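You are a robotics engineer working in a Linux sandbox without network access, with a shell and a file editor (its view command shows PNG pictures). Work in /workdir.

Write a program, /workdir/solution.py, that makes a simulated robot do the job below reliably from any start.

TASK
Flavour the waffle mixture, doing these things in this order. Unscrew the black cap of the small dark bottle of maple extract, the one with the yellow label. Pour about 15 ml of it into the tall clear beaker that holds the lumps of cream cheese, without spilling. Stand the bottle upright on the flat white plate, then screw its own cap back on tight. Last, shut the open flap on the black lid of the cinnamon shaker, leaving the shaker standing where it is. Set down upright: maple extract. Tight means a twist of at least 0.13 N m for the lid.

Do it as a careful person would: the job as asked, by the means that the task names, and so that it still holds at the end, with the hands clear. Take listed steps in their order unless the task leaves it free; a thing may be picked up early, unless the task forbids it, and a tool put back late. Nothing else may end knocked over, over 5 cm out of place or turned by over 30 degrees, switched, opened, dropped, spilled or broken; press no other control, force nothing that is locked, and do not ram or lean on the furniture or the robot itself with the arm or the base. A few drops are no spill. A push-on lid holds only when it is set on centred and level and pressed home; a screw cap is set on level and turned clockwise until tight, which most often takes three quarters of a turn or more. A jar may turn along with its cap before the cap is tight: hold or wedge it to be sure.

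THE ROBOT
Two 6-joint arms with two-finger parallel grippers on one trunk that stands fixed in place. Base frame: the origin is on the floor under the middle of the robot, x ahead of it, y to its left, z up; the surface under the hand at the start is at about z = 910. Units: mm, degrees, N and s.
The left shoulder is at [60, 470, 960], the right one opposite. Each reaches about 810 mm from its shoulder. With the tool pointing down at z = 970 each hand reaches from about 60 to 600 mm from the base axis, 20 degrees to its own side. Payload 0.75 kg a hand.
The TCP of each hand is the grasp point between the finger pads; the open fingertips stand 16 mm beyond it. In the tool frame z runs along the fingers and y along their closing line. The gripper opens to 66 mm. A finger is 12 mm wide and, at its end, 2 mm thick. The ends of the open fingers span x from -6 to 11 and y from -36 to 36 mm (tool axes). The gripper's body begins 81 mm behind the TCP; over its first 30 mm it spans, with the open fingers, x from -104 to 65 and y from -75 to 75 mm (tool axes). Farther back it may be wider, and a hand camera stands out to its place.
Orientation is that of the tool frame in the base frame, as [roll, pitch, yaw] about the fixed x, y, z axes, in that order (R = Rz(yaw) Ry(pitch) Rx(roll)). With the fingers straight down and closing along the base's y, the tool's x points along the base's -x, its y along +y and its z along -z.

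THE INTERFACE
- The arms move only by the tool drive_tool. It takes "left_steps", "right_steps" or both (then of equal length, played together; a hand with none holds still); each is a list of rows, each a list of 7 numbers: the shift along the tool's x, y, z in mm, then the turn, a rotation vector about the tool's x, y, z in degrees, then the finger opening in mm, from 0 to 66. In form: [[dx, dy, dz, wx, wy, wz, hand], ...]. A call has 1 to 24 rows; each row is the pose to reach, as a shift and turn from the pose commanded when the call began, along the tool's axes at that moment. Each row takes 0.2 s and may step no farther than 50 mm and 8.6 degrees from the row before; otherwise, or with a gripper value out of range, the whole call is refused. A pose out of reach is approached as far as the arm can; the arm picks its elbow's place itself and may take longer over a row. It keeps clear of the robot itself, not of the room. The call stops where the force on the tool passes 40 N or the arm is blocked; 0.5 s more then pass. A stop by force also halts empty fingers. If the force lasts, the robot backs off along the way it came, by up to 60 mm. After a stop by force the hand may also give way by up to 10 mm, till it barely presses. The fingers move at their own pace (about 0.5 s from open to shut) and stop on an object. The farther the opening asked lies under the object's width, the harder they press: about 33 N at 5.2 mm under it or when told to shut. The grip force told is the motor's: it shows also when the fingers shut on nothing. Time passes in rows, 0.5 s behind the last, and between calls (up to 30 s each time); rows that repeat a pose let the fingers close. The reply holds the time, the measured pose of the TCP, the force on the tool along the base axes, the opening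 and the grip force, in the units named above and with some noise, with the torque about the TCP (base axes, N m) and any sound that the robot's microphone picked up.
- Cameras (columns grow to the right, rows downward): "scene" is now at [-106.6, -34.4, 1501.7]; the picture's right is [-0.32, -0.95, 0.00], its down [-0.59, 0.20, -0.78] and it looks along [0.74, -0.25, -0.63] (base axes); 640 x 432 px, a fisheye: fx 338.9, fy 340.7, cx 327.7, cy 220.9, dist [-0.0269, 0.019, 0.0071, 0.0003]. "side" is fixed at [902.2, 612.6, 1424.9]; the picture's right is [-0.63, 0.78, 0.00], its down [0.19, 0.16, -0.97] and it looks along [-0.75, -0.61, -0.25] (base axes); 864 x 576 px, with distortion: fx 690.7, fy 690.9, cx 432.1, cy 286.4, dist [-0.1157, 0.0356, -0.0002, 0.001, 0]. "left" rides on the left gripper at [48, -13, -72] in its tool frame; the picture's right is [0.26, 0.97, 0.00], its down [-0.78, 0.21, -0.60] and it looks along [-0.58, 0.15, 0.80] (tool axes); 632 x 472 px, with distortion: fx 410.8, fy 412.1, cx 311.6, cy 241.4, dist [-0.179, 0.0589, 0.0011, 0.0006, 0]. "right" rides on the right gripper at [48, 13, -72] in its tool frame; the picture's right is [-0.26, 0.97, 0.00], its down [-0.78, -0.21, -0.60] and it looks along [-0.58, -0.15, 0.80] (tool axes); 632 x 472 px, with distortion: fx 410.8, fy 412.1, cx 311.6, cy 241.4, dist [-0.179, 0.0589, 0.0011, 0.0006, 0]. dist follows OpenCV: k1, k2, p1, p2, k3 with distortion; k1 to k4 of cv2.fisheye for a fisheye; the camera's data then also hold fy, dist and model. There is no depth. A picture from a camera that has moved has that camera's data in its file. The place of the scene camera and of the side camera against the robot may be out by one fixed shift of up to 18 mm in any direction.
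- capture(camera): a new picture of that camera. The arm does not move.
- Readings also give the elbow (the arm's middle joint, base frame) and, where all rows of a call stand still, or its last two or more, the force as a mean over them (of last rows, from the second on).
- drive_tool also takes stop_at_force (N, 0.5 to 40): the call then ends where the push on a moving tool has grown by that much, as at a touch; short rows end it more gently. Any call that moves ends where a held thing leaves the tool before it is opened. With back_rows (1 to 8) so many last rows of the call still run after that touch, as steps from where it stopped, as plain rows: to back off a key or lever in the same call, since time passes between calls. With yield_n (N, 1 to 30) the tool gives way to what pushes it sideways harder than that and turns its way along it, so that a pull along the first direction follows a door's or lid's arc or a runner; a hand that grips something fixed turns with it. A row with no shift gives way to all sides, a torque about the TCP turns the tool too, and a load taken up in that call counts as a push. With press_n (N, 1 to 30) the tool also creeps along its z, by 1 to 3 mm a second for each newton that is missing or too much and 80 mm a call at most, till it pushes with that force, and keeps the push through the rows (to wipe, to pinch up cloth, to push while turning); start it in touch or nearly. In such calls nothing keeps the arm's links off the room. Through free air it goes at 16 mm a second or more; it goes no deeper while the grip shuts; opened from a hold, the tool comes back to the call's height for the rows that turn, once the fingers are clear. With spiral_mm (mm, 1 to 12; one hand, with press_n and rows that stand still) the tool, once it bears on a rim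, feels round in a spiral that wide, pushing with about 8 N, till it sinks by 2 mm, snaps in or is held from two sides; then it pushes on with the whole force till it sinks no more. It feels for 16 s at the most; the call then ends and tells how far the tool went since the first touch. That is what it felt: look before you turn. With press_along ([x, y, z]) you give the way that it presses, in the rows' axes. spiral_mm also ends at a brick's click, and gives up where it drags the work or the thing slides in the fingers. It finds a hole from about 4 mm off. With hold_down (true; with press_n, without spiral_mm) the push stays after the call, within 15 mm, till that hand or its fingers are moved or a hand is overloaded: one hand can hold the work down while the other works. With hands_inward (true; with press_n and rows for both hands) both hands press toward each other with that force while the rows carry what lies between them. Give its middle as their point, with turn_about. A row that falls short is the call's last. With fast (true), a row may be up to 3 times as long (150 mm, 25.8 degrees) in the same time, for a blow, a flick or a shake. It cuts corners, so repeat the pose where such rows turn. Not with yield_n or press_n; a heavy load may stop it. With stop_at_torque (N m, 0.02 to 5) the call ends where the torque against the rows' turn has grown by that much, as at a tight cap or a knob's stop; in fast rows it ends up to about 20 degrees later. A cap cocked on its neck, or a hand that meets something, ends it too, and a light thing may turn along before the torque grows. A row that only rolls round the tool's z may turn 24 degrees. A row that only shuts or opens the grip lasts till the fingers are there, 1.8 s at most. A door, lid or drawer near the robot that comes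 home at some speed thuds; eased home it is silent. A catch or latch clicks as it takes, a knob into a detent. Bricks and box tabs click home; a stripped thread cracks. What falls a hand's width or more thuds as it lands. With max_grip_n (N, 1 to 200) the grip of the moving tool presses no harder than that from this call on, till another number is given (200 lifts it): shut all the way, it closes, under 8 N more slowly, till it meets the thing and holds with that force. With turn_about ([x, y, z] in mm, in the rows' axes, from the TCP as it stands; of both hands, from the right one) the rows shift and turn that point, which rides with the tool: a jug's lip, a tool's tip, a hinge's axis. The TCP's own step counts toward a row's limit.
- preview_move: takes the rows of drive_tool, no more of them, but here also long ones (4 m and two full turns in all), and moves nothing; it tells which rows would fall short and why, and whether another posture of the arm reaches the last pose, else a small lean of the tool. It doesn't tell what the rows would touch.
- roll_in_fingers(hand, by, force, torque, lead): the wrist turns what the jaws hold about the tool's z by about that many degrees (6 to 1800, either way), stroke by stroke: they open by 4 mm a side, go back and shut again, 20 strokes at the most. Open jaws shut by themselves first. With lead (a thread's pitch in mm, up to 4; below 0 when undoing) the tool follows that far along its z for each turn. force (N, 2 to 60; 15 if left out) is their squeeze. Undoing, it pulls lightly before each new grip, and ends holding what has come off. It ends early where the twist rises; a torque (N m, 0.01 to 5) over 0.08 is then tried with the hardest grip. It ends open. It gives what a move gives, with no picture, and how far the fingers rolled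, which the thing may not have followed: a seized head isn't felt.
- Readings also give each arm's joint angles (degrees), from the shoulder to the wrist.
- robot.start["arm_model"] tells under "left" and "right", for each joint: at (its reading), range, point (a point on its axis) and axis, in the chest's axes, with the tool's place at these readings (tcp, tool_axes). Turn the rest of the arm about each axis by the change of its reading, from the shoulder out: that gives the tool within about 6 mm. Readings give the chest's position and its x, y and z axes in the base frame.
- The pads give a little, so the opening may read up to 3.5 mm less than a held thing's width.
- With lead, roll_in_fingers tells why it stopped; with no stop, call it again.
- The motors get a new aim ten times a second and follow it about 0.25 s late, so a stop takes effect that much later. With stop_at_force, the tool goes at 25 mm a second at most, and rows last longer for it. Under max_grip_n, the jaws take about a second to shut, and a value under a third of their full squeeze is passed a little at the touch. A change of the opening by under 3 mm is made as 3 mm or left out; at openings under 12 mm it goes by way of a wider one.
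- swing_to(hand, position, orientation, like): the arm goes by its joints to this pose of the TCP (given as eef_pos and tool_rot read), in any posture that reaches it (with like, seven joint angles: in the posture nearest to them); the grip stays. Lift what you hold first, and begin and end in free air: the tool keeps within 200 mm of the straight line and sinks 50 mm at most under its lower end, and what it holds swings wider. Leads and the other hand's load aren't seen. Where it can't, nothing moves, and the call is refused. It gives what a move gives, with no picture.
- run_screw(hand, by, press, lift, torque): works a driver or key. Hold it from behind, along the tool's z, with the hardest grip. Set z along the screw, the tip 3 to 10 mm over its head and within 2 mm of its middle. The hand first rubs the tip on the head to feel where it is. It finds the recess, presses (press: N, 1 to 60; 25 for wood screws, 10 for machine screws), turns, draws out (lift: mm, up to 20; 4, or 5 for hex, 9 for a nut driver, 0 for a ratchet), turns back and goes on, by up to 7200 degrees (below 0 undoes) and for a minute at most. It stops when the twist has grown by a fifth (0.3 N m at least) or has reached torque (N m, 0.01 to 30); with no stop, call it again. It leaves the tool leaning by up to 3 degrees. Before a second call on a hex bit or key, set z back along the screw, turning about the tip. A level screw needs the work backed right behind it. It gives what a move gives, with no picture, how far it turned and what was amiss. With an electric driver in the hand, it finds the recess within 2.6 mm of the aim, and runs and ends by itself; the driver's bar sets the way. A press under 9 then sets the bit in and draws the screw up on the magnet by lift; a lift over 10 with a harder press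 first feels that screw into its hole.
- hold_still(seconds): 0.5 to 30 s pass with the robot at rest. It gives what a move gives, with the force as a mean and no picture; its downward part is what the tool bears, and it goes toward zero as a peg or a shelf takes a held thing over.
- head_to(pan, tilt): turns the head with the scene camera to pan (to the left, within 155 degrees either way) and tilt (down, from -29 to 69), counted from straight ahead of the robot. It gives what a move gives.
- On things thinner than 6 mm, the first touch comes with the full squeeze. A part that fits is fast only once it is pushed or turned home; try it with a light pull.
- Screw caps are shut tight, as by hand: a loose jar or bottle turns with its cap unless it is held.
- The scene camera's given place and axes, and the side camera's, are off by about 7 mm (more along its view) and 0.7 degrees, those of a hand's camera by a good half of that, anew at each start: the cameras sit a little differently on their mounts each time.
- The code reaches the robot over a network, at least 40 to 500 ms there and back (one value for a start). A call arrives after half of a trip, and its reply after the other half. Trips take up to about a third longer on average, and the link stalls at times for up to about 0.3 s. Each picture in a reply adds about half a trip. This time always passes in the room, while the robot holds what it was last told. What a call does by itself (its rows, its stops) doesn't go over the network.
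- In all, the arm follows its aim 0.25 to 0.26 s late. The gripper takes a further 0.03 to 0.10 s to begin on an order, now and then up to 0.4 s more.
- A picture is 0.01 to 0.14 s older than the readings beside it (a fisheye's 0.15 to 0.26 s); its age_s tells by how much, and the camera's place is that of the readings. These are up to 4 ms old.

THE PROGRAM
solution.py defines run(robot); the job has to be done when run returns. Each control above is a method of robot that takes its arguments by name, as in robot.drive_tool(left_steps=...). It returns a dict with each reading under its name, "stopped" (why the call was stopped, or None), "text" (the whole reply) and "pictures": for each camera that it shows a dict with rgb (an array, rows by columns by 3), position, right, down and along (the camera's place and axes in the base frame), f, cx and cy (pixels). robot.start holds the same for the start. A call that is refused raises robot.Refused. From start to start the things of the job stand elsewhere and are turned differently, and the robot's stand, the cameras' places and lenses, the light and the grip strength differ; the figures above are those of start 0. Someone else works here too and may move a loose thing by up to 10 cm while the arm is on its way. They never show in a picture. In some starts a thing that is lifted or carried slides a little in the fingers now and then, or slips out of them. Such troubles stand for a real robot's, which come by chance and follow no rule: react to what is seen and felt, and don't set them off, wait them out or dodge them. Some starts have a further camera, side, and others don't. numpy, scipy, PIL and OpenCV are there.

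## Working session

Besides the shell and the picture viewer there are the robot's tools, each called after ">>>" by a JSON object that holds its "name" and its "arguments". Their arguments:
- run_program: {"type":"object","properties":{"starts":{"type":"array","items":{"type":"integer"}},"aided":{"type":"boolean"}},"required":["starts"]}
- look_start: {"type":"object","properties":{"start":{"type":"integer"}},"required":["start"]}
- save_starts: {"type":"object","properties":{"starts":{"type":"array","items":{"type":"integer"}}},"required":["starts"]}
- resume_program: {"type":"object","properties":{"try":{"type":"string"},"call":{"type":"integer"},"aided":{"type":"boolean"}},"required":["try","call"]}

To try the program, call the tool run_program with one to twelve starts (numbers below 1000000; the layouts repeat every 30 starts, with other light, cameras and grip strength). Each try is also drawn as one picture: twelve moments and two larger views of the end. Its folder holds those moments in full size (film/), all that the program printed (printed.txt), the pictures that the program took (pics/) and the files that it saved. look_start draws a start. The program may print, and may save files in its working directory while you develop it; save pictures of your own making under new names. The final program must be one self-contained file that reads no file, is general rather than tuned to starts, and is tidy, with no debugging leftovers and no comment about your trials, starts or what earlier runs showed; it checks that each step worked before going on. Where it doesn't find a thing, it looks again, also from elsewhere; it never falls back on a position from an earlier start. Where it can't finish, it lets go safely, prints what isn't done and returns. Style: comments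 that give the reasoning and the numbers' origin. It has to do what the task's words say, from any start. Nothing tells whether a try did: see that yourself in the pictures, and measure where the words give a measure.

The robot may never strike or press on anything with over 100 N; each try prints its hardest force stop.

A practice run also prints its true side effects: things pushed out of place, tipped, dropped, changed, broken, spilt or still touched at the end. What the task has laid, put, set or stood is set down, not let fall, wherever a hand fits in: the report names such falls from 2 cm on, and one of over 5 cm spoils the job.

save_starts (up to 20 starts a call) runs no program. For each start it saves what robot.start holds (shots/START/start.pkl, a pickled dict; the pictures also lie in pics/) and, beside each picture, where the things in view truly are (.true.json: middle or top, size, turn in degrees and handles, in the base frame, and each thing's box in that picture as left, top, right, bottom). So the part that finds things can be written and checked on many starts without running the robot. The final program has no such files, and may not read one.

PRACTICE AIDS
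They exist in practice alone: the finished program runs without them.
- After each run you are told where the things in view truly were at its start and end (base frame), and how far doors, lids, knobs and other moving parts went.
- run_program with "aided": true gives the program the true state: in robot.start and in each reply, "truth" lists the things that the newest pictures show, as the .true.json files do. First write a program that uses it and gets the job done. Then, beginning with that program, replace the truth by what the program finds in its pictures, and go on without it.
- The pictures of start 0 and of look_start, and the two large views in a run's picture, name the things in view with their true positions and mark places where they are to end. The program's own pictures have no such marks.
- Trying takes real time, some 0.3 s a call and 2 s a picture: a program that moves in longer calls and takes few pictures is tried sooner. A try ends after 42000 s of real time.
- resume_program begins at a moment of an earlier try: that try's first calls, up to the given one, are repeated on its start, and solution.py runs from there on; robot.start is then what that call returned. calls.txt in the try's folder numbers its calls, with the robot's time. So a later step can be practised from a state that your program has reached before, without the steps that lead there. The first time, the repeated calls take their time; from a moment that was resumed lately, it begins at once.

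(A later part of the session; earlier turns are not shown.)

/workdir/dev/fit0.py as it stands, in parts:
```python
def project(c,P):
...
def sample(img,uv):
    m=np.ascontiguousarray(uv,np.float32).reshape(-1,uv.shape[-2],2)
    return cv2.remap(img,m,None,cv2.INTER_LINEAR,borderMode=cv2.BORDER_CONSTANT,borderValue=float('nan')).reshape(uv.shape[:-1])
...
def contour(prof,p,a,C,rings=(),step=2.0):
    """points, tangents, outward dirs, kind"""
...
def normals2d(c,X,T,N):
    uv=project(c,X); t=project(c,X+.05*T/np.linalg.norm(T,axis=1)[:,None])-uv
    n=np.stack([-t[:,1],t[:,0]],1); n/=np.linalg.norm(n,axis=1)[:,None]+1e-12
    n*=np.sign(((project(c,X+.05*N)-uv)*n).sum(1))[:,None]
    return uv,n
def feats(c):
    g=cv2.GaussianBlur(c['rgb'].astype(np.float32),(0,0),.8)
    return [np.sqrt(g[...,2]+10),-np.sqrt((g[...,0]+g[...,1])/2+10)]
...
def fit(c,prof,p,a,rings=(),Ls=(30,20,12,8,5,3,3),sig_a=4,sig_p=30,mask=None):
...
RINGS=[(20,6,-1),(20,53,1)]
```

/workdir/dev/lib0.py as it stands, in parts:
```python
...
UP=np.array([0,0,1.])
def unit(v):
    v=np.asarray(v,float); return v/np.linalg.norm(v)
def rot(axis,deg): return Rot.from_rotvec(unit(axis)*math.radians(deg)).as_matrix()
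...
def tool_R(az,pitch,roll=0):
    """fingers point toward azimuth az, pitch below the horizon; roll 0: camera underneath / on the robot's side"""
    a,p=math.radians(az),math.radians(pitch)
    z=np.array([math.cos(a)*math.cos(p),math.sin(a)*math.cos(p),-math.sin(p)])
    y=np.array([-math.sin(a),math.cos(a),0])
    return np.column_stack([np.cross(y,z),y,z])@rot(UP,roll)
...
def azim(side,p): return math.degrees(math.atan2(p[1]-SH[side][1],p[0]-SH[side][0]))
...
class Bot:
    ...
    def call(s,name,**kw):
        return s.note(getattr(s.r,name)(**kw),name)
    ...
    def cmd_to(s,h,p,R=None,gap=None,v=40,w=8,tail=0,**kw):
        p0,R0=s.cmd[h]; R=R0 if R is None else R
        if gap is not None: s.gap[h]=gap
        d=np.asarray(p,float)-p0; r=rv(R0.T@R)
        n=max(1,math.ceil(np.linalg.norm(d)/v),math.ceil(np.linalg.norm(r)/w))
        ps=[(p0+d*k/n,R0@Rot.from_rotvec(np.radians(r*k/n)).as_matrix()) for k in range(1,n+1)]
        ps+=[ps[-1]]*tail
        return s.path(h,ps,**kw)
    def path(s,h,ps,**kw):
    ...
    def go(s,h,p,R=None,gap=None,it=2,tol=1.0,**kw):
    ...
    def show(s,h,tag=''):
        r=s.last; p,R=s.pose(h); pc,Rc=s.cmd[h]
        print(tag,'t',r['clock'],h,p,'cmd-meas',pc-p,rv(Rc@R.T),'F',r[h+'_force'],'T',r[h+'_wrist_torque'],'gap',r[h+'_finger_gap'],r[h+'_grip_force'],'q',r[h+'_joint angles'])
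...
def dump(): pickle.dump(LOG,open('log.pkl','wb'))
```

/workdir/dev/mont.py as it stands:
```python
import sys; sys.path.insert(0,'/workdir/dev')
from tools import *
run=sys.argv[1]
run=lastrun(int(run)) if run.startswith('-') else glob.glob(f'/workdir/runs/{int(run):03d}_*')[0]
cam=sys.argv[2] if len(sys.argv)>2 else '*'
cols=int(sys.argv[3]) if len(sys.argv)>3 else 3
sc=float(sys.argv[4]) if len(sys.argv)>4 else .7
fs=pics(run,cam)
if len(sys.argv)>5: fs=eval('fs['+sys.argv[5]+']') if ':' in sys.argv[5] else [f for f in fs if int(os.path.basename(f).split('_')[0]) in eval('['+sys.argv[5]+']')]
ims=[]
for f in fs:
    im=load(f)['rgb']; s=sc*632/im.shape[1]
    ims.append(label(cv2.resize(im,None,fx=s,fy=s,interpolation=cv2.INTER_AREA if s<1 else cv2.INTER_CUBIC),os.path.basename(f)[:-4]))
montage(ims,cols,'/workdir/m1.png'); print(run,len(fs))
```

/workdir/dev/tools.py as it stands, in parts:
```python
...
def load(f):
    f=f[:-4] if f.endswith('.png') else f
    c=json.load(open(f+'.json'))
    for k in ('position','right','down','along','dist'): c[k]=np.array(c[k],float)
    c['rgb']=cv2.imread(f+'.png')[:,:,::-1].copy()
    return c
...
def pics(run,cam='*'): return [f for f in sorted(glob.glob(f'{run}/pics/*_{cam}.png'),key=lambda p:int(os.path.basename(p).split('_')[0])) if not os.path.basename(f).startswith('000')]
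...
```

View /workdir/m1.png

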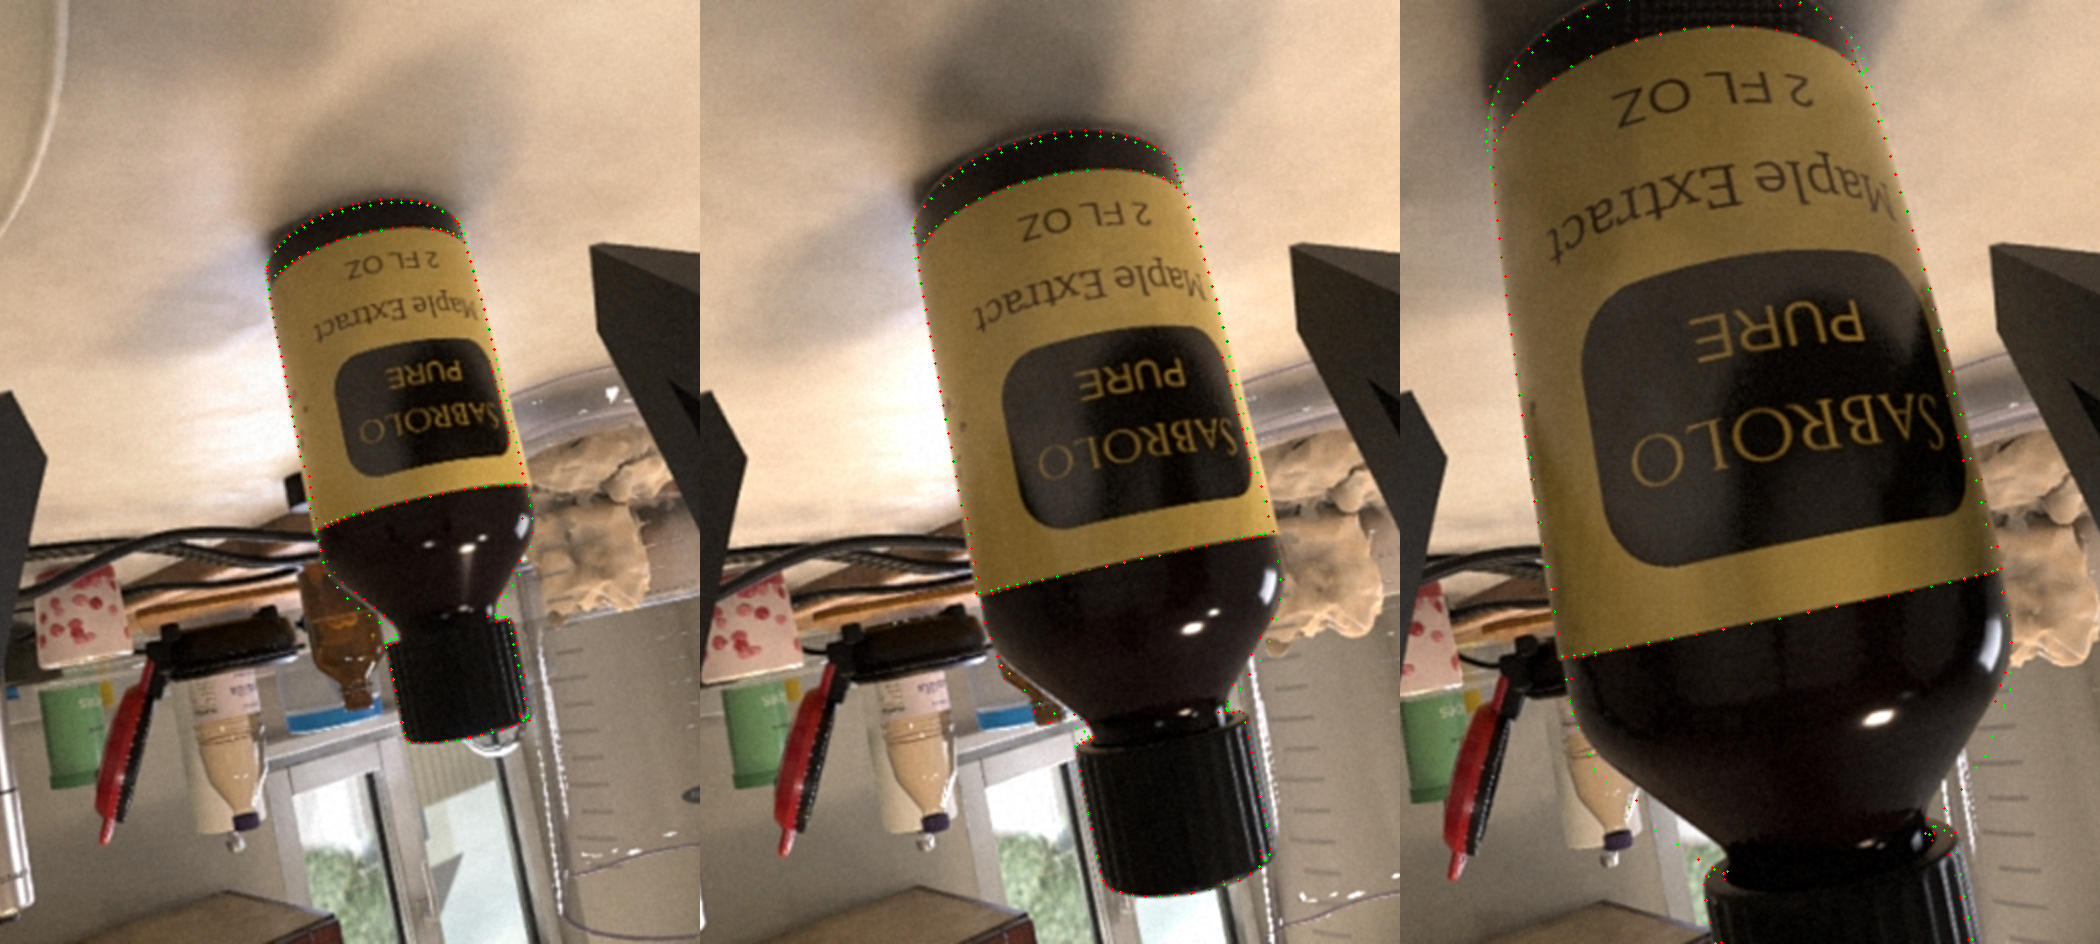

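```bash
cd /workdir; cat > dev/e2.py <<'E'
BOTTLE=[(0,0),(18,0),(20,2),(20,58),(19,62.5),(16,66.5),(11,72),(9.3,74),(9.3,76),(11.5,76),(11.5,94),(0,94)]
def pic(b,h): return b.call('capture',camera=h)['pictures'][h]
def tb(b,tag=''):
    print('  ',tag,[(n[:5],b.truth[n]['centre'],b.truth[n].get('yaw'),b.truth[n].get('tilt'),{k:v for k,v in b.truth[n].items() if k not in ('name','centre','yaw','tilt','size','box','foot_top_z')}) for n in ('maple extract bottle','lid') if n in b.truth])
def run(robot):
    b=Bot(robot); h='right'
    B=np.array(b.truth['maple extract bottle']['centre']); p=B-UP*45; a=UP
    az=azim(h,B); u=np.array([math.cos(math.radians(az)),math.sin(math.radians(az)),0])
    R=tool_R(az,90)
    b.go(h,p-u*60+UP*200,R,it=1)
    for d,hh in ((30,150),(0,125),(0,100),(0,85)):
        p,a,q,_=fit(pic(b,h),BOTTLE,p,a,RINGS,Ls=(40,30,20,12,8,8,5,3)); print(p,a*57.3,q); b.show(h)
        Rt=Rot.align_vectors([a],[UP])[0].as_matrix()@R
        b.go(h,p-u*d+a*hh,Rt,it=2)
    p,a,q,_=fit(pic(b,h),BOTTLE,p,a,RINGS); print(p,a*57.3,q); b.show(h)
    b.cmd_to(h,b.cmd[h][0],gap=0,tail=3); b.show(h,'grip'); pic(b,h); tb(b)
    for k in range(3):
        r=b.cmd_to(h,b.cmd[h][0],b.cmd[h][1]@rot(UP,-30),w=6,press_n=30); b.show(h,'turn'); b.call('capture',camera='side'); tb(b)
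    print(r['text'])
    dump()
E
cat dev/lib0.py dev/fit0.py dev/e2.py > solution.py
```

```text
(no output)
```

>>> {"name": "run_program", "arguments": {"starts": [5], "aided": true}}

```text
start 5: the program ran to its end; ended at 33 s after 27 calls; force stops 0; side effects: none; picture: runs/004_start5/film.png
truly, at the start (base frame, mm): maple extract bottle middle [349.0, -127.0, 955.0], turned -50.0 degrees; mixing beaker middle [424.0, 46.0, 1005.0], turned -7.0 degrees; side plate middle [327.0, -289.0, 920.0], turned -146.0 degrees; cinnamon shaker flap middle [379.0, 180.0, 1055.0], turned to 88.0 degrees (shut 0.0, open 110.0); tongs middle [514.0, -431.0, 925.0], turned -90.0 degrees; cinnamon shaker cap middle [380.0, 180.0, 1029.0], turned -90.0 degrees; cereal bowl middle [564.0, 377.0, 962.0], turned -90.0 degrees; cinnamon shaker middle [380.0, 180.0, 972.0], turned -90.0 degrees; lid middle [349.0, -127.0, 995.0], turned -50.0 degrees; stick blender middle [575.0, -341.0, 940.0], turned -90.0 degrees; blender button middle [575.0, -232.0, 969.0], slid to -0.0 (shut 0.0, open 3.0)
truly, at the end (base frame, mm): maple extract bottle middle [375.0, -64.0, 955.0], turned -20.0 degrees; mixing beaker middle [424.0, 46.0, 1005.0], turned -7.0 degrees; side plate middle [327.0, -289.0, 920.0], turned -146.0 degrees; cinnamon shaker flap middle [379.0, 180.0, 1055.0], turned to 88.0 degrees (shut 0.0, open 110.0); lid middle [375.0, -64.0, 995.0], turned -20.0 degrees; cream cheese slice middle [422.0, 31.0, 971.0]; cream cheese lump middle [420.0, 46.0, 939.0]; sweetener bottle cap middle [518.0, -15.0, 917.0], turned -90.0 degrees; blender button middle [575.0, -232.0, 969.0], slid to -0.0 (shut 0.0, open 3.0); stick blender middle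 [575.0, -341.0, 940.0], turned -90.0 degrees; cinnamon shaker middle [380.0, 180.0, 972.0], turned -90.0 degrees; left gadget drawer middle [447.0, -293.0, 758.0], slid to 0.0 (shut 0.0, open 360.0); cinnamon shaker cap middle [380.0, 180.0, 1029.0], turned -90.0 degrees; teaspoon measure middle [595.0, 137.0, 935.0], turned 166.0 degrees; cutlery drawer middle [446.0, 165.0, 758.0], slid to 0.0 (shut 0.0, open 360.0); berry cup middle [703.0, -55.0, 938.0], turned -90.0 degrees
truly, parts that move: cinnamon shaker flap turns from 0 (shut) to 110 (open) degrees: 88 at the start, 88 to 88 on the way, 88 at the end; blender button slides from 0 (shut) to 3 (open) mm: -0 at the start, -0 to -0 on the way, -0 at the end; left gadget drawer slides from 0 (shut) to 360 (open) mm: 0 at the start, 0 to 0 on the way, 0 at the end; cutlery drawer slides from 0 (shut) to 360 (open) mm: 0 at the start, 0 to 0 on the way, 0 at the end
-0.2] F [4.2, 5.0, 2.2] T [-0.33, 0.27, 0.0] gap 66.0 0.0 q [49.7, -2.2, 0.0, 100.3, -0.4, 59.1, -0.2]
[367.6 -97.3 945.4] [-26.9 -35.5  36.1] 0.533678756476684
 t 16.6 right [ 330.8 -149.6 1007.4] cmd-meas [ 0.8 -0.2 12.7] [ 1.8 -0.7 -0.2] F [1.5, 3.7, -6.9] T [0.23, -0.32, -0.04] gap 66.0 0.1 q [48.5, -7.4, 0.0, 115.7, 4.6, 36.9, -4.6]
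[371.3 -87.2 947.6] [-29.2 -38.1  31.2] 0.3054187192118227
 t 21.0 right [ 326.8 -150.   999.6] cmd-meas [-1.5 -0.3  5.7] [ 1.2 -0.  -0.1] F [4.0, 6.3, -2.3] T [0.03, -0.13, -0.01] gap 66.0 0.0 q [48.7, -11.9, 0.0, 129.9, 15.4, 11.3, -15.0]
grip t 23.8 right [ 325.7 -149.3  999.4] cmd-meas [-0.4 -1.   5.9] [ 0.9 -0.4 -0.3] F [3.0, 6.5, -1.1] T [-0.09, -0.02, 0.08] gap 0.0 26.0 q [48.6, -11.9, 0.0, 130.0, 18.2, 11.5, -17.6]
    [('maple', [349.0, -127.0, 955.0], -50.0, 0, {}), ('lid', [349.0, -127.0, 995.0], -50.0, 0, {})]
turn t 26.3 right [ 339.2 -135.   987.6] cmd-meas [-13.9 -15.3  17.7] [0.4 0.1 0.2] F [-7.0, -9.2, 3.8] T [-0.25, 0.28, 0.17] gap 0.0 25.5 q [48.8, -7.1, 0.0, 128.0, 21.9, 7.9, -51.0]
    [('maple', [358.0, -115.0, 956.0], -45.0, 0, {}), ('lid', [358.0, -115.0, 995.0], -45.0, 0, {})]
turn t 29.1 right [ 355.7 -113.1  962.6] cmd-meas [-30.4 -37.2  42.7] [ 0.9 -0.3  0.2] F [-8.3, -9.5, 1.9] T [-0.13, 0.38, 0.13] gap 0.0 26.2 q [49.3, 0.5, 0.0, 124.5, 33.5, 4.7, -92.4]
    [('maple', [369.0, -86.0, 956.0], -37.0, 0, {}), ('lid', [369.0, -86.0, 995.0], -37.0, 0, {})]
turn t 32.0 right [369.4 -92.  945.5] cmd-meas [-44.1 -58.3  59.8] [ 1.   0.3 -0.5] F [-6.6, -6.5, 3.0] T [-0.03, -0.05, 0.04] gap 0.0 26.1 q [49.7, 6.6, 0.0, 120.6, 61.4, 2.8, -151.1]
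    [('maple', [375.0, -64.0, 955.0], -20.0, 0, {}), ('lid', [375.0, -64.0, 995.0], -20.0, 0, {})]
clock: 32.0
left_eef_pos: [299.8, 470.1, 1158.3]
left_tool_rot: [-179.8, -0.6, -179.7]
left_force: [-1.3, -1.5, 0.0]
left_wrist_torque: [0.03, -0.06, 0.09]
left_finger_gap: 66.0
left_grip_force: 0.0
left_joint angles: [-0.2, -19.2, 0.0, 90.7, 0.2, 109.1, 0.1]
left_elbow: [18.0, 469.8, 1263.0]
right_eef_pos: [369.4, -92.0, 945.5]
right_tool_rot: [-128.5, 1.9, -38.6]
right_force: [-6.6, -6.5, 3.0]
right_wrist_torque: [-0.03, -0.05, 0.04]
right_finger_gap: 0.0
right_grip_force: 26.1
right_joint angles: [49.7, 6.6, 0.0, 120.6, 61.4, 2.8, -151.1]
right_elbow: [120.0, -399.1, 1251.1]
right joints allow a turn about the tool's z of: [350.0, -40.0]
chest position: [0.1, -0.0, 960.2]
chest axes: [[1.0, 0.0, 0.0], [0.0, 1.0, 0.0], [0.0, 0.0, 1.0]]
head pan, tilt: [-19.0, 62.9]
```

```bash
cd /workdir; head -5 runs/004_start5/printed.txt | cut -c1-200; python3 dev/mont.py 4 right 3 .7
```

```text
[ 363.4 -123.1  911.6] [-6.4 -4.4 56.8] 0.44711538461538464
 t 3.6 right [ 310.3 -170.7 1109.3] cmd-meas [0.9 2.  1.1] [0.9 0.2 0.4] F [-9.3, -12.1, -10.6] T [0.15, -0.05, 0.0] gap 66.0 0.1 q [50.3, 7.2, 0.0, 71.4, -0.5, 101.6, -0.1]
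[ 366.7 -112.1  919.3] [-14.6 -16.5  52.9] 0.5980861244019139
 t 7.9 right [ 327.5 -158.  1060.6] cmd-meas [-3.6 -1.5 10.1] [ 1.6 -0.6  0.2] F [10.6, 13.7, 6.1] T [-0.26, 0.09, -0.05] gap 66.0 0.1 q [50.4, 4.7, 0.0, 84.5, -2.1, 83.1, 0.6]
[ 367.1 -102.6  928.5] [-20.1 -26.5  46.7] 0.5333333333333333
/workdir/runs/004_start5 6
```

View /workdir/m1.png

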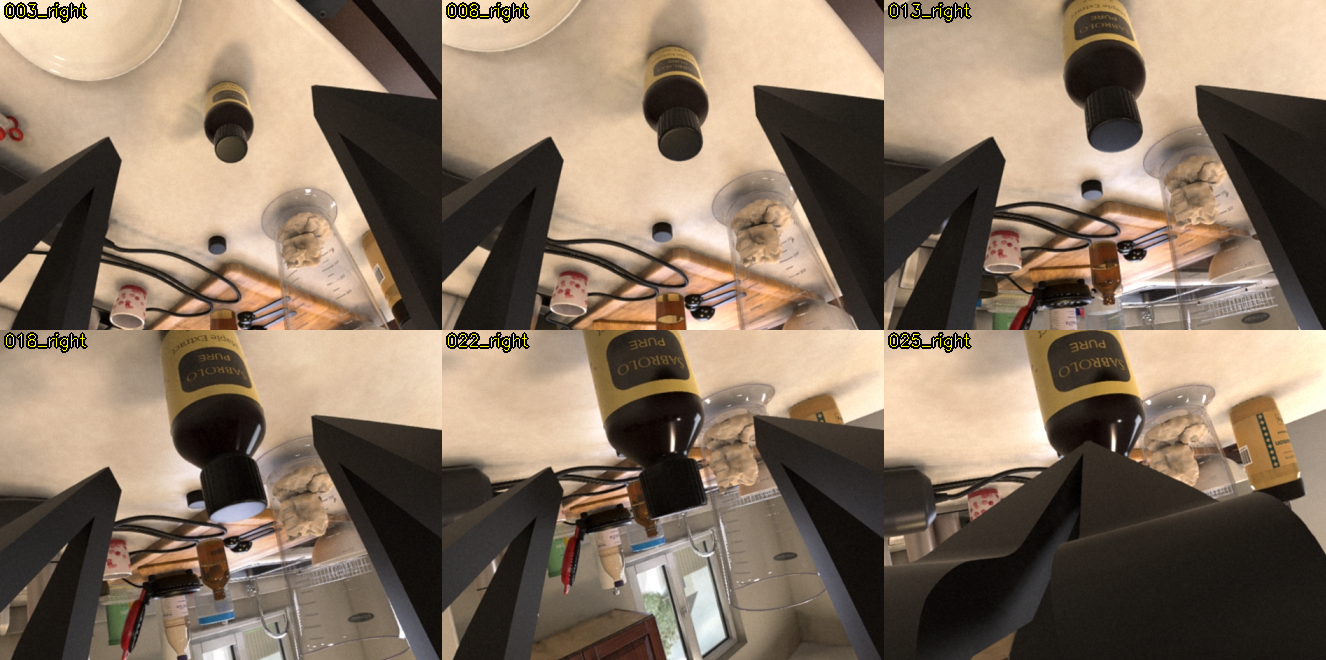

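```bash
cd /workdir; cat >> dev/fit0.py <<'E'
BOTTLE=[(0,0),(18,0),(20,2),(20,58),(19,62.5),(16,66.5),(11,72),(9.3,74),(9.3,76),(11.5,76),(11.5,94),(0,94)]
def seek(c,prof,p,a,rings=(),reach=80,depths=(-20,0,20),step=3):
    Fs=feats(c); C=c['position']; best=(-9,p)
    G=[]
    for f in Fs:
        f=cv2.GaussianBlur(f,(0,0),step*.6); G.append([cv2.Sobel(f,cv2.CV_32F,1,0)/8*step*2,cv2.Sobel(f,cv2.CV_32F,0,1)/8*step*2])
    s=np.arange(-reach,reach+1,step); S=np.stack(np.meshgrid(s,s),-1).reshape(-1,2)
    for dd in depths:
        mid=p+a*prof[-1][1]/2; v=unit(mid-C); q=p+v*dd
        X,T,N,K=contour(prof,q,a,C,rings,step=4); uv,n=normals2d(c,X,T,N)
        sc=np.zeros(len(S))
        for k in (0,1):
            if (K==k).any():
                P=uv[K==k][:,None]+S[None]
                g=np.nan_to_num(sample(G[k][0],P)*n[K==k][:,:1]+sample(G[k][1],P)*n[K==k][:,1:])
                sc+=np.clip(g,-1.5,1.5).sum(0)
        sc/=len(K); j=np.argmax(sc)
        if sc[j]>best[0]:
            m=mid+v*dd; E=np.array([unit(np.cross(v,c['down'])),unit(np.cross(v,c['right']))])
            J=(project(c,m+E)-project(c,m)).T
            best=(sc[j],q+np.linalg.solve(J,S[j])@E)
    return best[1]
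def locate(c,prof,p,a,rings=(),reach=80,**kw):
    p=seek(c,prof,np.array(p,float),a,rings,reach); p=seek(c,prof,p,a,rings,15,(-10,-5,0,5,10),2)
    return fit(c,prof,p,a,rings,Ls=(10,8,6,4,3,3,2),**kw)
E
cat > dev/t1.py <<'E'
import sys; sys.path.insert(0,'dev')
from tools import *
exec(open('dev/lib0.py').read()); exec(open('dev/fit0.py').read())
ims=[]
for f in pics('runs/003_start5','right')[1:]+pics('runs/004_start5','right')[:5]:
    c=load(f); im=c['rgb'].copy(); t=time.time()
    p,a,q,(uv,n,d,g,X,K)=locate(c,BOTTLE,[349,-127,912],UP,RINGS)
    print(p,a*57.3,round(q,2),round(time.time()-t,2))
E
python3 dev/t1.py
```

```text
[ 363.8 -128.2  911.6] [-0.4  2.  57.3] 0.93 0.28
[ 351.8 -129.7  914.9] [-0.1  2.  57.3] 0.94 0.24
[ 340.1 -128.2  915.4] [ 1.3  2.4 57.2] 0.87 0.25
[ 339.2 -128.6  915. ] [ 0.8  1.8 57.3] 0.81 0.22
[ 339.7 -128.6  915.1] [-0.2  0.5 57.3] 0.57 0.22
[ 357.7 -129.1  912.5] [-1.4  1.  57.3] 0.83 0.21
[ 353.9 -129.4  914.6] [-1.7  0.8 57.3] 0.86 0.25
[ 350.1 -129.5  914.4] [-1.6  0.7 57.3] 0.73 0.25
[ 346.6 -129.3  913.8] [-1.2  0.9 57.3] 0.64 0.23
[ 344.1 -127.8  912.7] [-1.   0.9 57.3] 0.57 0.25
```

```bash
cd /workdir; python3 - <<'E'
s=open('dev/e2.py').read()
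s=s.replace("fit(pic(b,h),BOTTLE,p,a,RINGS,Ls=(40,30,20,12,8,8,5,3))","locate(pic(b,h),BOTTLE,p,UP,RINGS)").replace("; b.show(h)\n        Rt","\n        Rt").replace("    print(r['text'])\n","")
open('dev/e2.py','w').write(s)
E
cat dev/lib0.py dev/fit0.py dev/e2.py > solution.py
```

```text
(no output)
```

>>> {"name": "run_program", "arguments": {"starts": [5], "aided": true}}

```text
start 5: the program ran to its end; ended at 31 s after 26 calls; force stops 1, the hardest at 40 N; side effects: extract is still touched; extract/cap is still touched; picture: runs/005_start5/film.png
truly, at the start (base frame, mm): maple extract bottle middle [349.0, -127.0, 955.0], turned -50.0 degrees; mixing beaker middle [424.0, 46.0, 1005.0], turned -7.0 degrees; side plate middle [327.0, -289.0, 920.0], turned -146.0 degrees; cinnamon shaker flap middle [379.0, 180.0, 1055.0], turned to 88.0 degrees (shut 0.0, open 110.0); tongs middle [514.0, -431.0, 925.0], turned -90.0 degrees; cinnamon shaker cap middle [380.0, 180.0, 1029.0], turned -90.0 degrees; cereal bowl middle [564.0, 377.0, 962.0], turned -90.0 degrees; cinnamon shaker middle [380.0, 180.0, 972.0], turned -90.0 degrees; lid middle [349.0, -127.0, 995.0], turned -50.0 degrees; stick blender middle [575.0, -341.0, 940.0], turned -90.0 degrees; blender button middle [575.0, -232.0, 969.0], slid to -0.0 (shut 0.0, open 3.0)
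truly, at the end (base frame, mm): maple extract bottle middle [352.0, -111.0, 957.0], turned 16.0 degrees; mixing beaker middle [424.0, 46.0, 1005.0], turned -7.0 degrees; side plate middle [327.0, -289.0, 920.0], turned -146.0 degrees; cinnamon shaker flap middle [379.0, 180.0, 1055.0], turned to 88.0 degrees (shut 0.0, open 110.0); lid middle [348.0, -113.0, 997.0], turned 15.0 degrees; cream cheese slice middle [422.0, 31.0, 971.0]; cream cheese lump middle [420.0, 46.0, 939.0]; sweetener bottle cap middle [518.0, -15.0, 917.0], turned -90.0 degrees; blender button middle [575.0, -232.0, 969.0], slid to -0.0 (shut 0.0, open 3.0); stick blender middle [575.0, -341.0, 940.0], turned -90.0 degrees; cinnamon shaker middle [380.0, 180.0, 972.0], turned -90.0 degrees; cinnamon shaker cap middle [380.0, 180.0, 1029.0], turned -90.0 degrees; left gadget drawer middle [447.0, -293.0, 758.0], slid to 0.0 (shut 0.0, open 360.0); cereal bowl middle [564.0, 377.0, 962.0], turned -90.0 degrees; tongs middle [514.0, -431.0, 925.0], turned -90.0 degrees; blender cord middle [695.0, -213.0, 931.0]
truly, parts that move: cinnamon shaker flap turns from 0 (shut) to 110 (open) degrees: 88 at the start, 88 to 88 on the way, 88 at the end; blender button slides from 0 (shut) to 3 (open) mm: -0 at the start, -0 to -0 on the way, -0 at the end; left gadget drawer slides from 0 (shut) to 360 (open) mm: 0 at the start, 0 to 0 on the way, 0 at the end
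[ 357.8 -129.3  912.7] [-1.5  1.1 57.3] 0.821256038647343
[ 354.4 -128.8  914.4] [-1.8  0.8 57.3] 0.7951219512195122
[ 352.7 -128.7  913.4] [-1.5  0.9 57.3] 0.6847290640394089
[ 351.6 -128.6  915.9] [-2.   0.7 57.3] 0.6157635467980296
[ 353.5 -126.1  916.8] [-4.3 -1.2 57.1] 0.5637254901960784
 t 19.7 right [ 348.8 -127.3  996.4] cmd-meas [-3.3  0.3 14. ] [ 2.1 -0.8  0.4] F [10.5, 11.3, 0.4] T [0.0, 0.12, 0.03] gap 66.0 0.1 q [50.8, 17.9, 0.0, 78.1, -2.1, 83.8, 1.1]
grip t 22.4 right [ 348.3 -126.9  998.4] cmd-meas [-2.8 -0.1 12. ] [ 1.6 -0.7  0.1] F [2.5, 3.3, -0.3] T [0.26, -0.32, 0.03] gap 21.6 33.0 q [50.8, 17.6, 0.0, 78.2, -1.9, 83.6, 0.9]
    [('maple', [349.0, -127.0, 956.0], -51.0, 0, {}), ('lid', [349.0, -127.0, 996.0], -51.0, 0, {})]
turn t 25.2 right [ 348.8 -122.9  997.6] cmd-meas [-3.3 -4.1 12.8] [-2.2  1.8  0.9] F [7.9, 11.3, 30.3] T [-0.27, 0.76, -0.13] gap 21.6 33.2 q [50.9, 15.1, 0.0, 82.1, -1.6, 77.6, -28.0]
    [('maple', [349.0, -122.0, 956.0], -23.0, 1, {}), ('lid', [349.0, -122.0, 996.0], -23.0, 1, {})]
STOP stopped in row 4 (right hand): the force on the tool passed its limit at 40 N (the readings are from after the stop); the commanded pose is now the measured one
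turn t 27.4 right [ 348.6 -121.   998.1] cmd-meas [0. 0. 0.] [0. 0. 0.] F [-4.7, -4.9, -0.1] T [0.28, -0.19, 0.06] gap 21.8 32.9 q [50.9, 14.7, 0.0, 82.7, -1.2, 76.4, -38.2]
    [('maple', [350.0, -120.0, 956.0], -13.0, 2, {}), ('lid', [349.0, -120.0, 996.0], -13.0, 2, {})]
turn t 30.0 right [ 349.8 -114.   998.6] cmd-meas [-1.2 -7.  -0.5] [-3.2  1.6  0.9] F [3.9, 7.9, 32.9] T [-0.61, 1.21, -0.12] gap 21.8 33.2 q [51.1, 13.6, 0.0, 84.5, -0.6, 72.3, -67.2]
    [('maple', [352.0, -111.0, 957.0], 15.0, 6, {}), ('lid', [348.0, -113.0, 997.0], 15.0, 6, {})]
```

```bash
cd /workdir; python3 dev/mont.py -1 '*' 3 .7 -6:
```

```text
/workdir/runs/005_start5 6
```

View /workdir/m1.png

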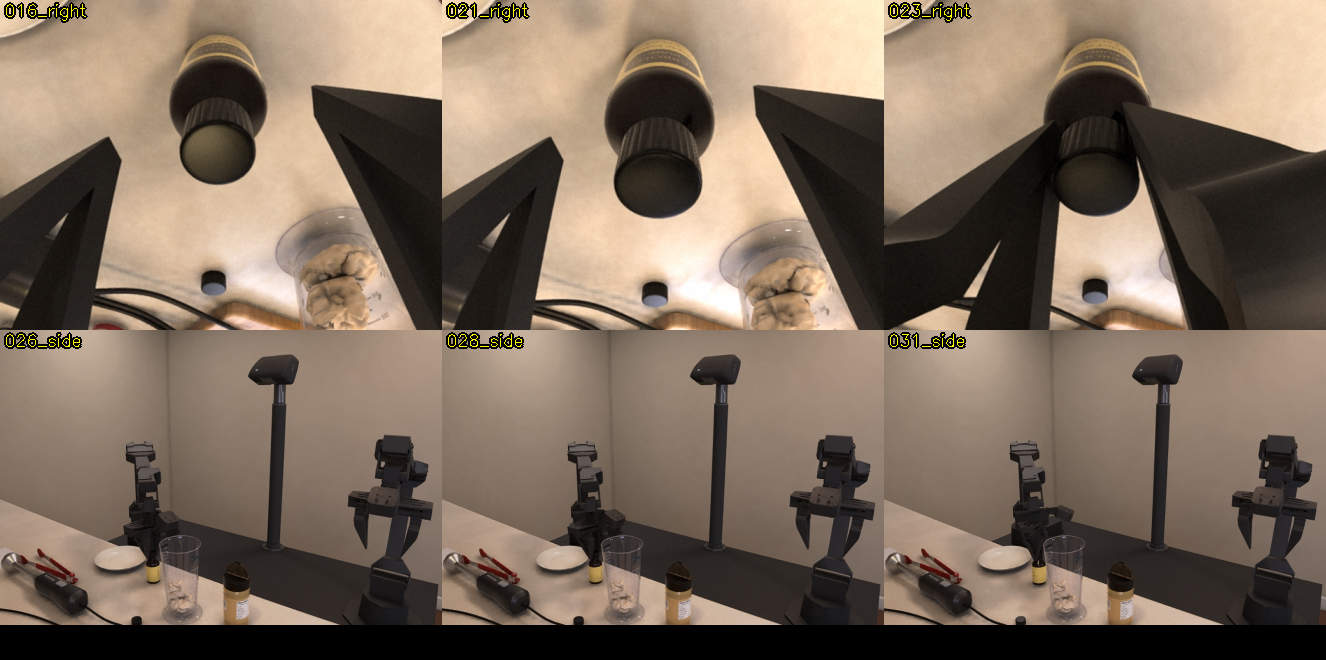

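```bash
cd /workdir; cat > dev/common.py <<'E'
def pic(b,h): return b.call('capture',camera=h)['pictures'][h]
def tb(b,tag=''):
    print('  ',tag,[(n[:5],b.truth[n]['centre'],b.truth[n].get('yaw'),b.truth[n].get('tilt'),{k:v for k,v in b.truth[n].items() if k not in ('name','centre','yaw','tilt','size','box','foot_top_z')}) for n in ('maple extract bottle','lid') if n in b.truth])
def hdir(az): return np.array([math.cos(math.radians(az)),math.sin(math.radians(az)),0])
def lean(a): return Rot.align_vectors([a],[UP])[0].as_matrix()
def extra(r):
    for l in r['text'].split('\n'):
        if not l.startswith(('left_','right_','clock','chest','head')): print('    >',l)
E
cat > dev/e3.py <<'E'
def run(robot):
    b=Bot(robot); h='right'
    B=np.array(b.truth['maple extract bottle']['centre']); p=B-UP*45; a=UP
    az=azim(h,B); u=hdir(az)
    R=tool_R(az,90)
    b.go(h,p-u*60+UP*200,R,it=1)
    for d,hh in ((20,140),(0,92)):
        p,a,q,_=locate(pic(b,h),BOTTLE,p,UP,RINGS); print(p,a*57.3,q)
        b.go(h,p-u*d+a*hh,lean(a)@R,it=2)
    b.cmd_to(h,b.cmd[h][0],gap=0,tail=3); b.show(h,'grip'); pic(b,h); tb(b)
    b.cmd_to(h,b.cmd[h][0]+UP*70,v=15)
    S=np.array([230,-50,1085.])
    b.go(h,S,tool_R(azim(h,S),90)@rot(UP,120),v=25); b.show(h,'station')
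    p=S-UP*92; h='left'; az=azim(h,S); u=hdir(az); R=tool_R(az,0)
    b.go(h,p-u*200+UP*150,R,it=0)
    b.go(h,p-u*100+UP*30,R,it=1)
    for d in (50,0):
        p,a,q,_=locate(pic(b,h),BOTTLE,p,UP,RINGS); print(p,a*57.3,q); tb(b)
        b.go(h,p-u*d+a*30,lean(a)@R,it=2); b.show(h)
    pic(b,h)
    b.cmd_to(h,b.cmd[h][0],gap=0,tail=3); b.show(h,'grip'); pic(b,h); b.call('capture',camera='side'); tb(b)
    h='right'
    for k in range(8):
        r=b.cmd_to(h,b.cmd[h][0],b.cmd[h][1]@rot(UP,-5),w=2.5); print(r['right_joint angles'][6],r['right_wrist_torque'],r['left_wrist_torque'],r['right_force']); 
        if k%2: b.call('capture',camera='scene'); tb(b)
    extra(r)
    dump()
E
cat dev/lib0.py dev/fit0.py dev/common.py dev/e3.py > solution.py
```

```text
(no output)
```

>>> {"name": "run_program", "arguments": {"starts": [5], "aided": true}}

```text
start 5: the program ran to its end; ended at 55 s after 41 calls; force stops 1, the hardest at 48 N; side effects: extract/cap is still touched; picture: runs/006_start5/film.png
truly, at the start (base frame, mm): maple extract bottle middle [349.0, -127.0, 955.0], turned -50.0 degrees; mixing beaker middle [424.0, 46.0, 1005.0], turned -7.0 degrees; side plate middle [327.0, -289.0, 920.0], turned -146.0 degrees; cinnamon shaker flap middle [379.0, 180.0, 1055.0], turned to 88.0 degrees (shut 0.0, open 110.0); tongs middle [514.0, -431.0, 925.0], turned -90.0 degrees; cinnamon shaker cap middle [380.0, 180.0, 1029.0], turned -90.0 degrees; cereal bowl middle [564.0, 377.0, 962.0], turned -90.0 degrees; cinnamon shaker middle [380.0, 180.0, 972.0], turned -90.0 degrees; lid middle [349.0, -127.0, 995.0], turned -50.0 degrees; stick blender middle [575.0, -341.0, 940.0], turned -90.0 degrees; blender button middle [575.0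, -232.0, 969.0], slid to -0.0 (shut 0.0, open 3.0)
truly, at the end (base frame, mm): maple extract bottle middle [231.0, -52.0, 1035.0], turned -112.0 degrees; mixing beaker middle [424.0, 46.0, 1005.0], turned -7.0 degrees; side plate middle [327.0, -289.0, 920.0], turned -146.0 degrees; cinnamon shaker flap middle [379.0, 180.0, 1055.0], turned to 88.0 degrees (shut 0.0, open 110.0); lid middle [232.0, -52.0, 1075.0], turned -112.0 degrees; cream cheese lump middle [420.0, 46.0, 939.0]; cream cheese slice middle [422.0, 31.0, 971.0]; cinnamon shaker middle [380.0, 180.0, 972.0], turned -90.0 degrees; cinnamon shaker cap middle [380.0, 180.0, 1029.0], turned -90.0 degrees; sweetener bottle cap middle [518.0, -15.0, 917.0], turned -90.0 degrees; cutlery drawer middle [446.0, 165.0, 758.0], slid to 0.0 (shut 0.0, open 360.0); teaspoon measure middle [595.0, 137.0, 935.0], turned 166.0 degrees; half teaspoon measure middle [620.0, 157.0, 933.0], turned 160.0 degrees; amber sweetener bottle middle [649.0, 94.0, 976.0], turned -90.0 degrees; blender button middle [575.0, -232.0, 969.0], slid to -0.0 (shut 0.0, open 3.0); left gadget drawer middle [447.0, -293.0, 758.0], slid to 0.0 (shut 0.0, open 360.0)
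truly, parts that move: cinnamon shaker flap turns from 0 (shut) to 110 (open) degrees: 88 at the start, 88 to 88 on the way, 88 at the end; blender button slides from 0 (shut) to 3 (open) mm: -0 at the start, -0 to -0 on the way, -0 at the end; left gadget drawer slides from 0 (shut) to 360 (open) mm: 0 at the start, 0 to 0 on the way, 0 at the end; cutlery drawer slides from 0 (shut) to 360 (open) mm: 0 at the start, 0 to 0 on the way, 0 at the end
q [50.5, 17.9, 0.0, 76.8, -1.9, 85.0, 0.7]
    [('maple', [350.0, -128.0, 956.0], -50.0, 2, {}), ('lid', [351.0, -129.0, 996.0], -50.0, 2, {})]
station t 23.2 right [ 230.2  -48.5 1085.2] cmd-meas [-0.2 -1.8  3.9] [1.  0.  0.2] F [4.1, 8.7, 6.5] T [-0.29, 0.09, -0.02] gap 21.6 32.6 q [67.9, 20.8, 0.0, 56.6, 0.3, 102.7, 120.1]
[ 214.6  -80.  1053.1] [-0.2  0.1 57.3] 0.16580310880829016
    [('maple', [230.0, -53.0, 1036.0], -152.0, 1, {}), ('lid', [231.0, -53.0, 1076.0], -152.0, 1, {})]
 t 33.6 left [ 184.3  174.  1139.6] cmd-meas [  54.5 -923.6 -410. ] [-39.4 -46.8 -34. ] F [-3.6, 1.0, 6.9] T [0.32, 0.19, 0.31] gap 66.0 0.0 q [67.6, -45.7, 0.0, 143.8, -35.9, 1.0, 40.6]
[ 229.2 -119.4 1115.6] [ 1.1 -0.2 57.3] 0.3622448979591837
    [('maple', [231.0, -53.0, 1036.0], -152.0, 1, {}), ('lid', [231.0, -53.0, 1076.0], -152.0, 1, {})]
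STOP stopped in row 8 (left hand): the force on the tool passed its limit at 48 N (the readings are from after the stop); the commanded pose is now the measured one
 t 37.6 left [263.2  18.7 943.5] cmd-meas [0. 0. 0.] [0. 0. 0.] F [4.2, -9.8, -4.0] T [-0.04, -0.04, 0.12] gap 66.0 0.0 q [61.0, 24.5, 0.0, 132.1, -12.7, -70.2, 3.7]
grip t 40.4 left [263.2  19.3 943.3] cmd-meas [ 0.  -0.6  0.2] [-0.1  0.  -0.3] F [2.8, -7.1, -3.7] T [0.1, -0.01, -0.06] gap 0.0 25.9 q [61.0, 24.5, 0.0, 132.2, -12.4, -70.1, 3.5]
    [('maple', [231.0, -53.0, 1035.0], -152.0, 1, {}), ('lid', [232.0, -53.0, 1075.0], -152.0, 1, {})]
115.4 [0.07, -0.13, -0.05] [0.04, -0.04, -0.12] [-1.8, -2.7, -3.2]
110.2 [-0.22, 0.0, -0.02] [0.0, -0.1, -0.1] [1.2, 3.3, 1.7]
    [('maple', [231.0, -54.0, 1035.0], -142.0, 1, {}), ('lid', [232.0, -54.0, 1075.0], -142.0, 1, {})]
105.4 [-0.21, -0.01, -0.08] [-0.01, -0.07, -0.12] [1.0, 3.3, 1.6]
100.0 [-0.01, -0.09, -0.06] [-0.01, -0.07, -0.13] [-3.9, -8.2, -6.7]
    [('maple', [231.0, -53.0, 1035.0], -132.0, 2, {}), ('lid', [232.0, -53.0, 1075.0], -132.0, 2, {})]
95.3 [-0.2, 0.01, -0.06] [-0.08, -0.04, -0.13] [1.1, 2.6, 2.0]
90.2 [-0.21, -0.02, -0.04] [-0.01, -0.08, -0.1] [2.0, 3.2, 2.1]
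    [('maple', [231.0, -52.0, 1035.0], -122.0, 2, {}), ('lid', [232.0, -53.0, 1075.0], -122.0, 2, {})]
85.1 [0.16, -0.13, -0.03] [-0.05, -0.03, -0.06] [-2.0, -4.8, -5.3]
80.3 [-0.2, -0.01, -0.07] [-0.02, -0.06, -0.07] [1.2, 3.2, 2.2]
    [('maple', [231.0, -52.0, 1035.0], -112.0, 2, {}), ('lid', [232.0, -52.0, 1075.0], -112.0, 2, {})]
    > right joints allow a turn about the tool's z of: [90.0, -250.0]
    > stops so far: 1, the hardest at 48 N
```

```bash
cd /workdir; python3 dev/mont.py -1 '*' 3 .8 2:8; tail -22 runs/006*/calls.txt | cut -c1-100
```

```text
/workdir/runs/006_start5 6
20 29.7 s capture
21 31.3 s drive_tool
22 32.5 s drive_tool
23 33.6 s drive_tool
24 34.0 s capture
25 37.6 s drive_tool
26 38.0 s capture
27 40.4 s drive_tool
28 40.8 s capture
29 41.4 s capture
30 43.1 s drive_tool
31 44.4 s drive_tool
32 44.9 s capture
33 46.4 s drive_tool
34 47.7 s drive_tool
35 48.2 s capture
36 49.7 s drive_tool
37 51.0 s drive_tool
38 51.4 s capture
39 53.0 s drive_tool
40 54.3 s drive_tool
41 54.7 s capture
```

View /workdir/m1.png

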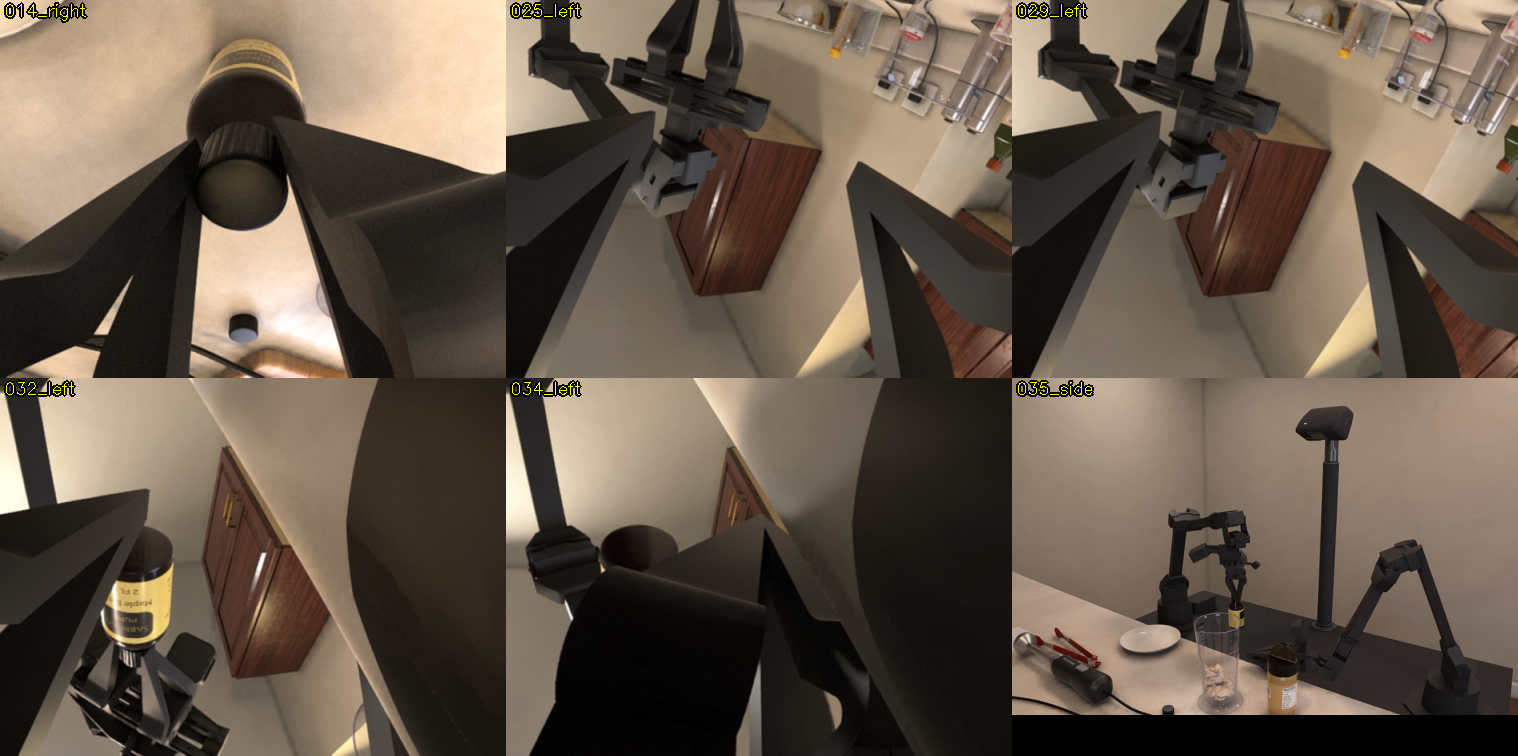

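```bash
cd /workdir; python3 - <<'E'
import pickle
L=pickle.load(open('runs/006_start5/log.pkl','rb'))
for i,(w,r) in enumerate(L):
    if w=='drive_tool' and 16<i<27:
        print(i,r['left_eef_pos'],r['left_joint angles'],[l[:260] for l in r['text'].split('\n') if not l.startswith(('left_','right_','clock','chest','head'))])
print([k for k in L[23][1]])
E
head -c 600 runs/006*/calls.txt | head -5
```

```text
17 [185.2, 179.3, 1144.5] [67.4, -47.0, 0.0, 143.3, -22.7, 2.9, 28.1] ["left hand out of reach, approached as far as the arm can: row 13 (row 13: the arm can't take that pose from this posture; short by 13.0 mm and 4.0 degrees)", "left joints allow a turn about the tool's z of: [240.0, -150.0]"]
18 [185.3, 176.9, 1142.1] [67.5, -46.4, 0.0, 143.5, -29.3, 2.1, 34.4] ["left hand out of reach, approached as far as the arm can: row 1 (row 1: the arm can't take that pose from this posture; short by 34.0 mm and 2.0 degrees)", "left joints allow a turn about the tool's z of: [260.0, -150.0]"]
19 [185.1, 176.4, 1141.4] [67.7, -46.3, 0.0, 143.5, -32.5, 2.1, 37.4] ["left hand out of reach, approached as far as the arm can: row 1 (row 1: the arm can't take that pose from this posture; short by 34.0 mm and 2.0 degrees)", "left joints allow a turn about the tool's z of: [270.0, -160.0]"]
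21 [184.7, 175.4, 1140.4] [67.7, -46.0, 0.0, 143.6, -34.8, 1.8, 39.7] ["left hand out of reach, approached as far as the arm can: row 1 (row 1: the arm can't take that pose from this posture; short by 35.0 mm and 2.0 degrees)", "left joints allow a turn about the tool's z of: [290.0, -200.0]"]
22 [184.0, 174.2, 1140.1] [67.7, -45.9, 0.0, 143.7, -35.9, 1.2, 40.6] ["left hand out of reach, approached as far as the arm can: row 1 (row 1: the arm can't take that pose from this posture; short by 36.0 mm and 2.0 degrees)", "left joints allow a turn about the tool's z of: [300.0, -220.0]"]
23 [184.3, 174.0, 1139.6] [67.6, -45.7, 0.0, 143.8, -35.9, 1.0, 40.6] ["left hand out of reach, approached as far as the arm can: row 1 (row 1: the arm can't take that pose from this posture; short by 37.0 mm and 2.0 degrees)", "left joints allow a turn about the tool's z of: [290.0, -230.0]"]
25 [263.2, 18.7, 943.5] [61.0, 24.5, 0.0, 132.1, -12.7, -70.2, 3.7] ["left joints allow a turn about the tool's z of: [180.0, -170.0]", 'stops so far: 1, the hardest at 48 N', 'stopped in row 8 (left hand): the force on the tool passed its limit at 48 N (the readings are from after the stop); the commanded pose is now the measured one']
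['stopped', 'text', 'clock', 'left_eef_pos', 'left_tool_rot', 'left_force', 'left_wrist_torque', 'left_finger_gap', 'left_grip_force', 'left_joint angles', 'left_elbow', 'left hand out of reach, approached as far as the arm can', 'right_eef_pos', 'right_tool_rot', 'right_force', 'right_wrist_torque', 'right_finger_gap', 'right_grip_force', 'right_joint angles', 'right_elbow', "left joints allow a turn about the tool's z of", 'chest position', 'chest axes', 'head pan, tilt', 'truth', 'pictures']
1 2.5 s drive_tool
2 3.8 s drive_tool
3 4.2 s capture
4 6.0 s drive_tool
5 7.1 s drive_tool
```

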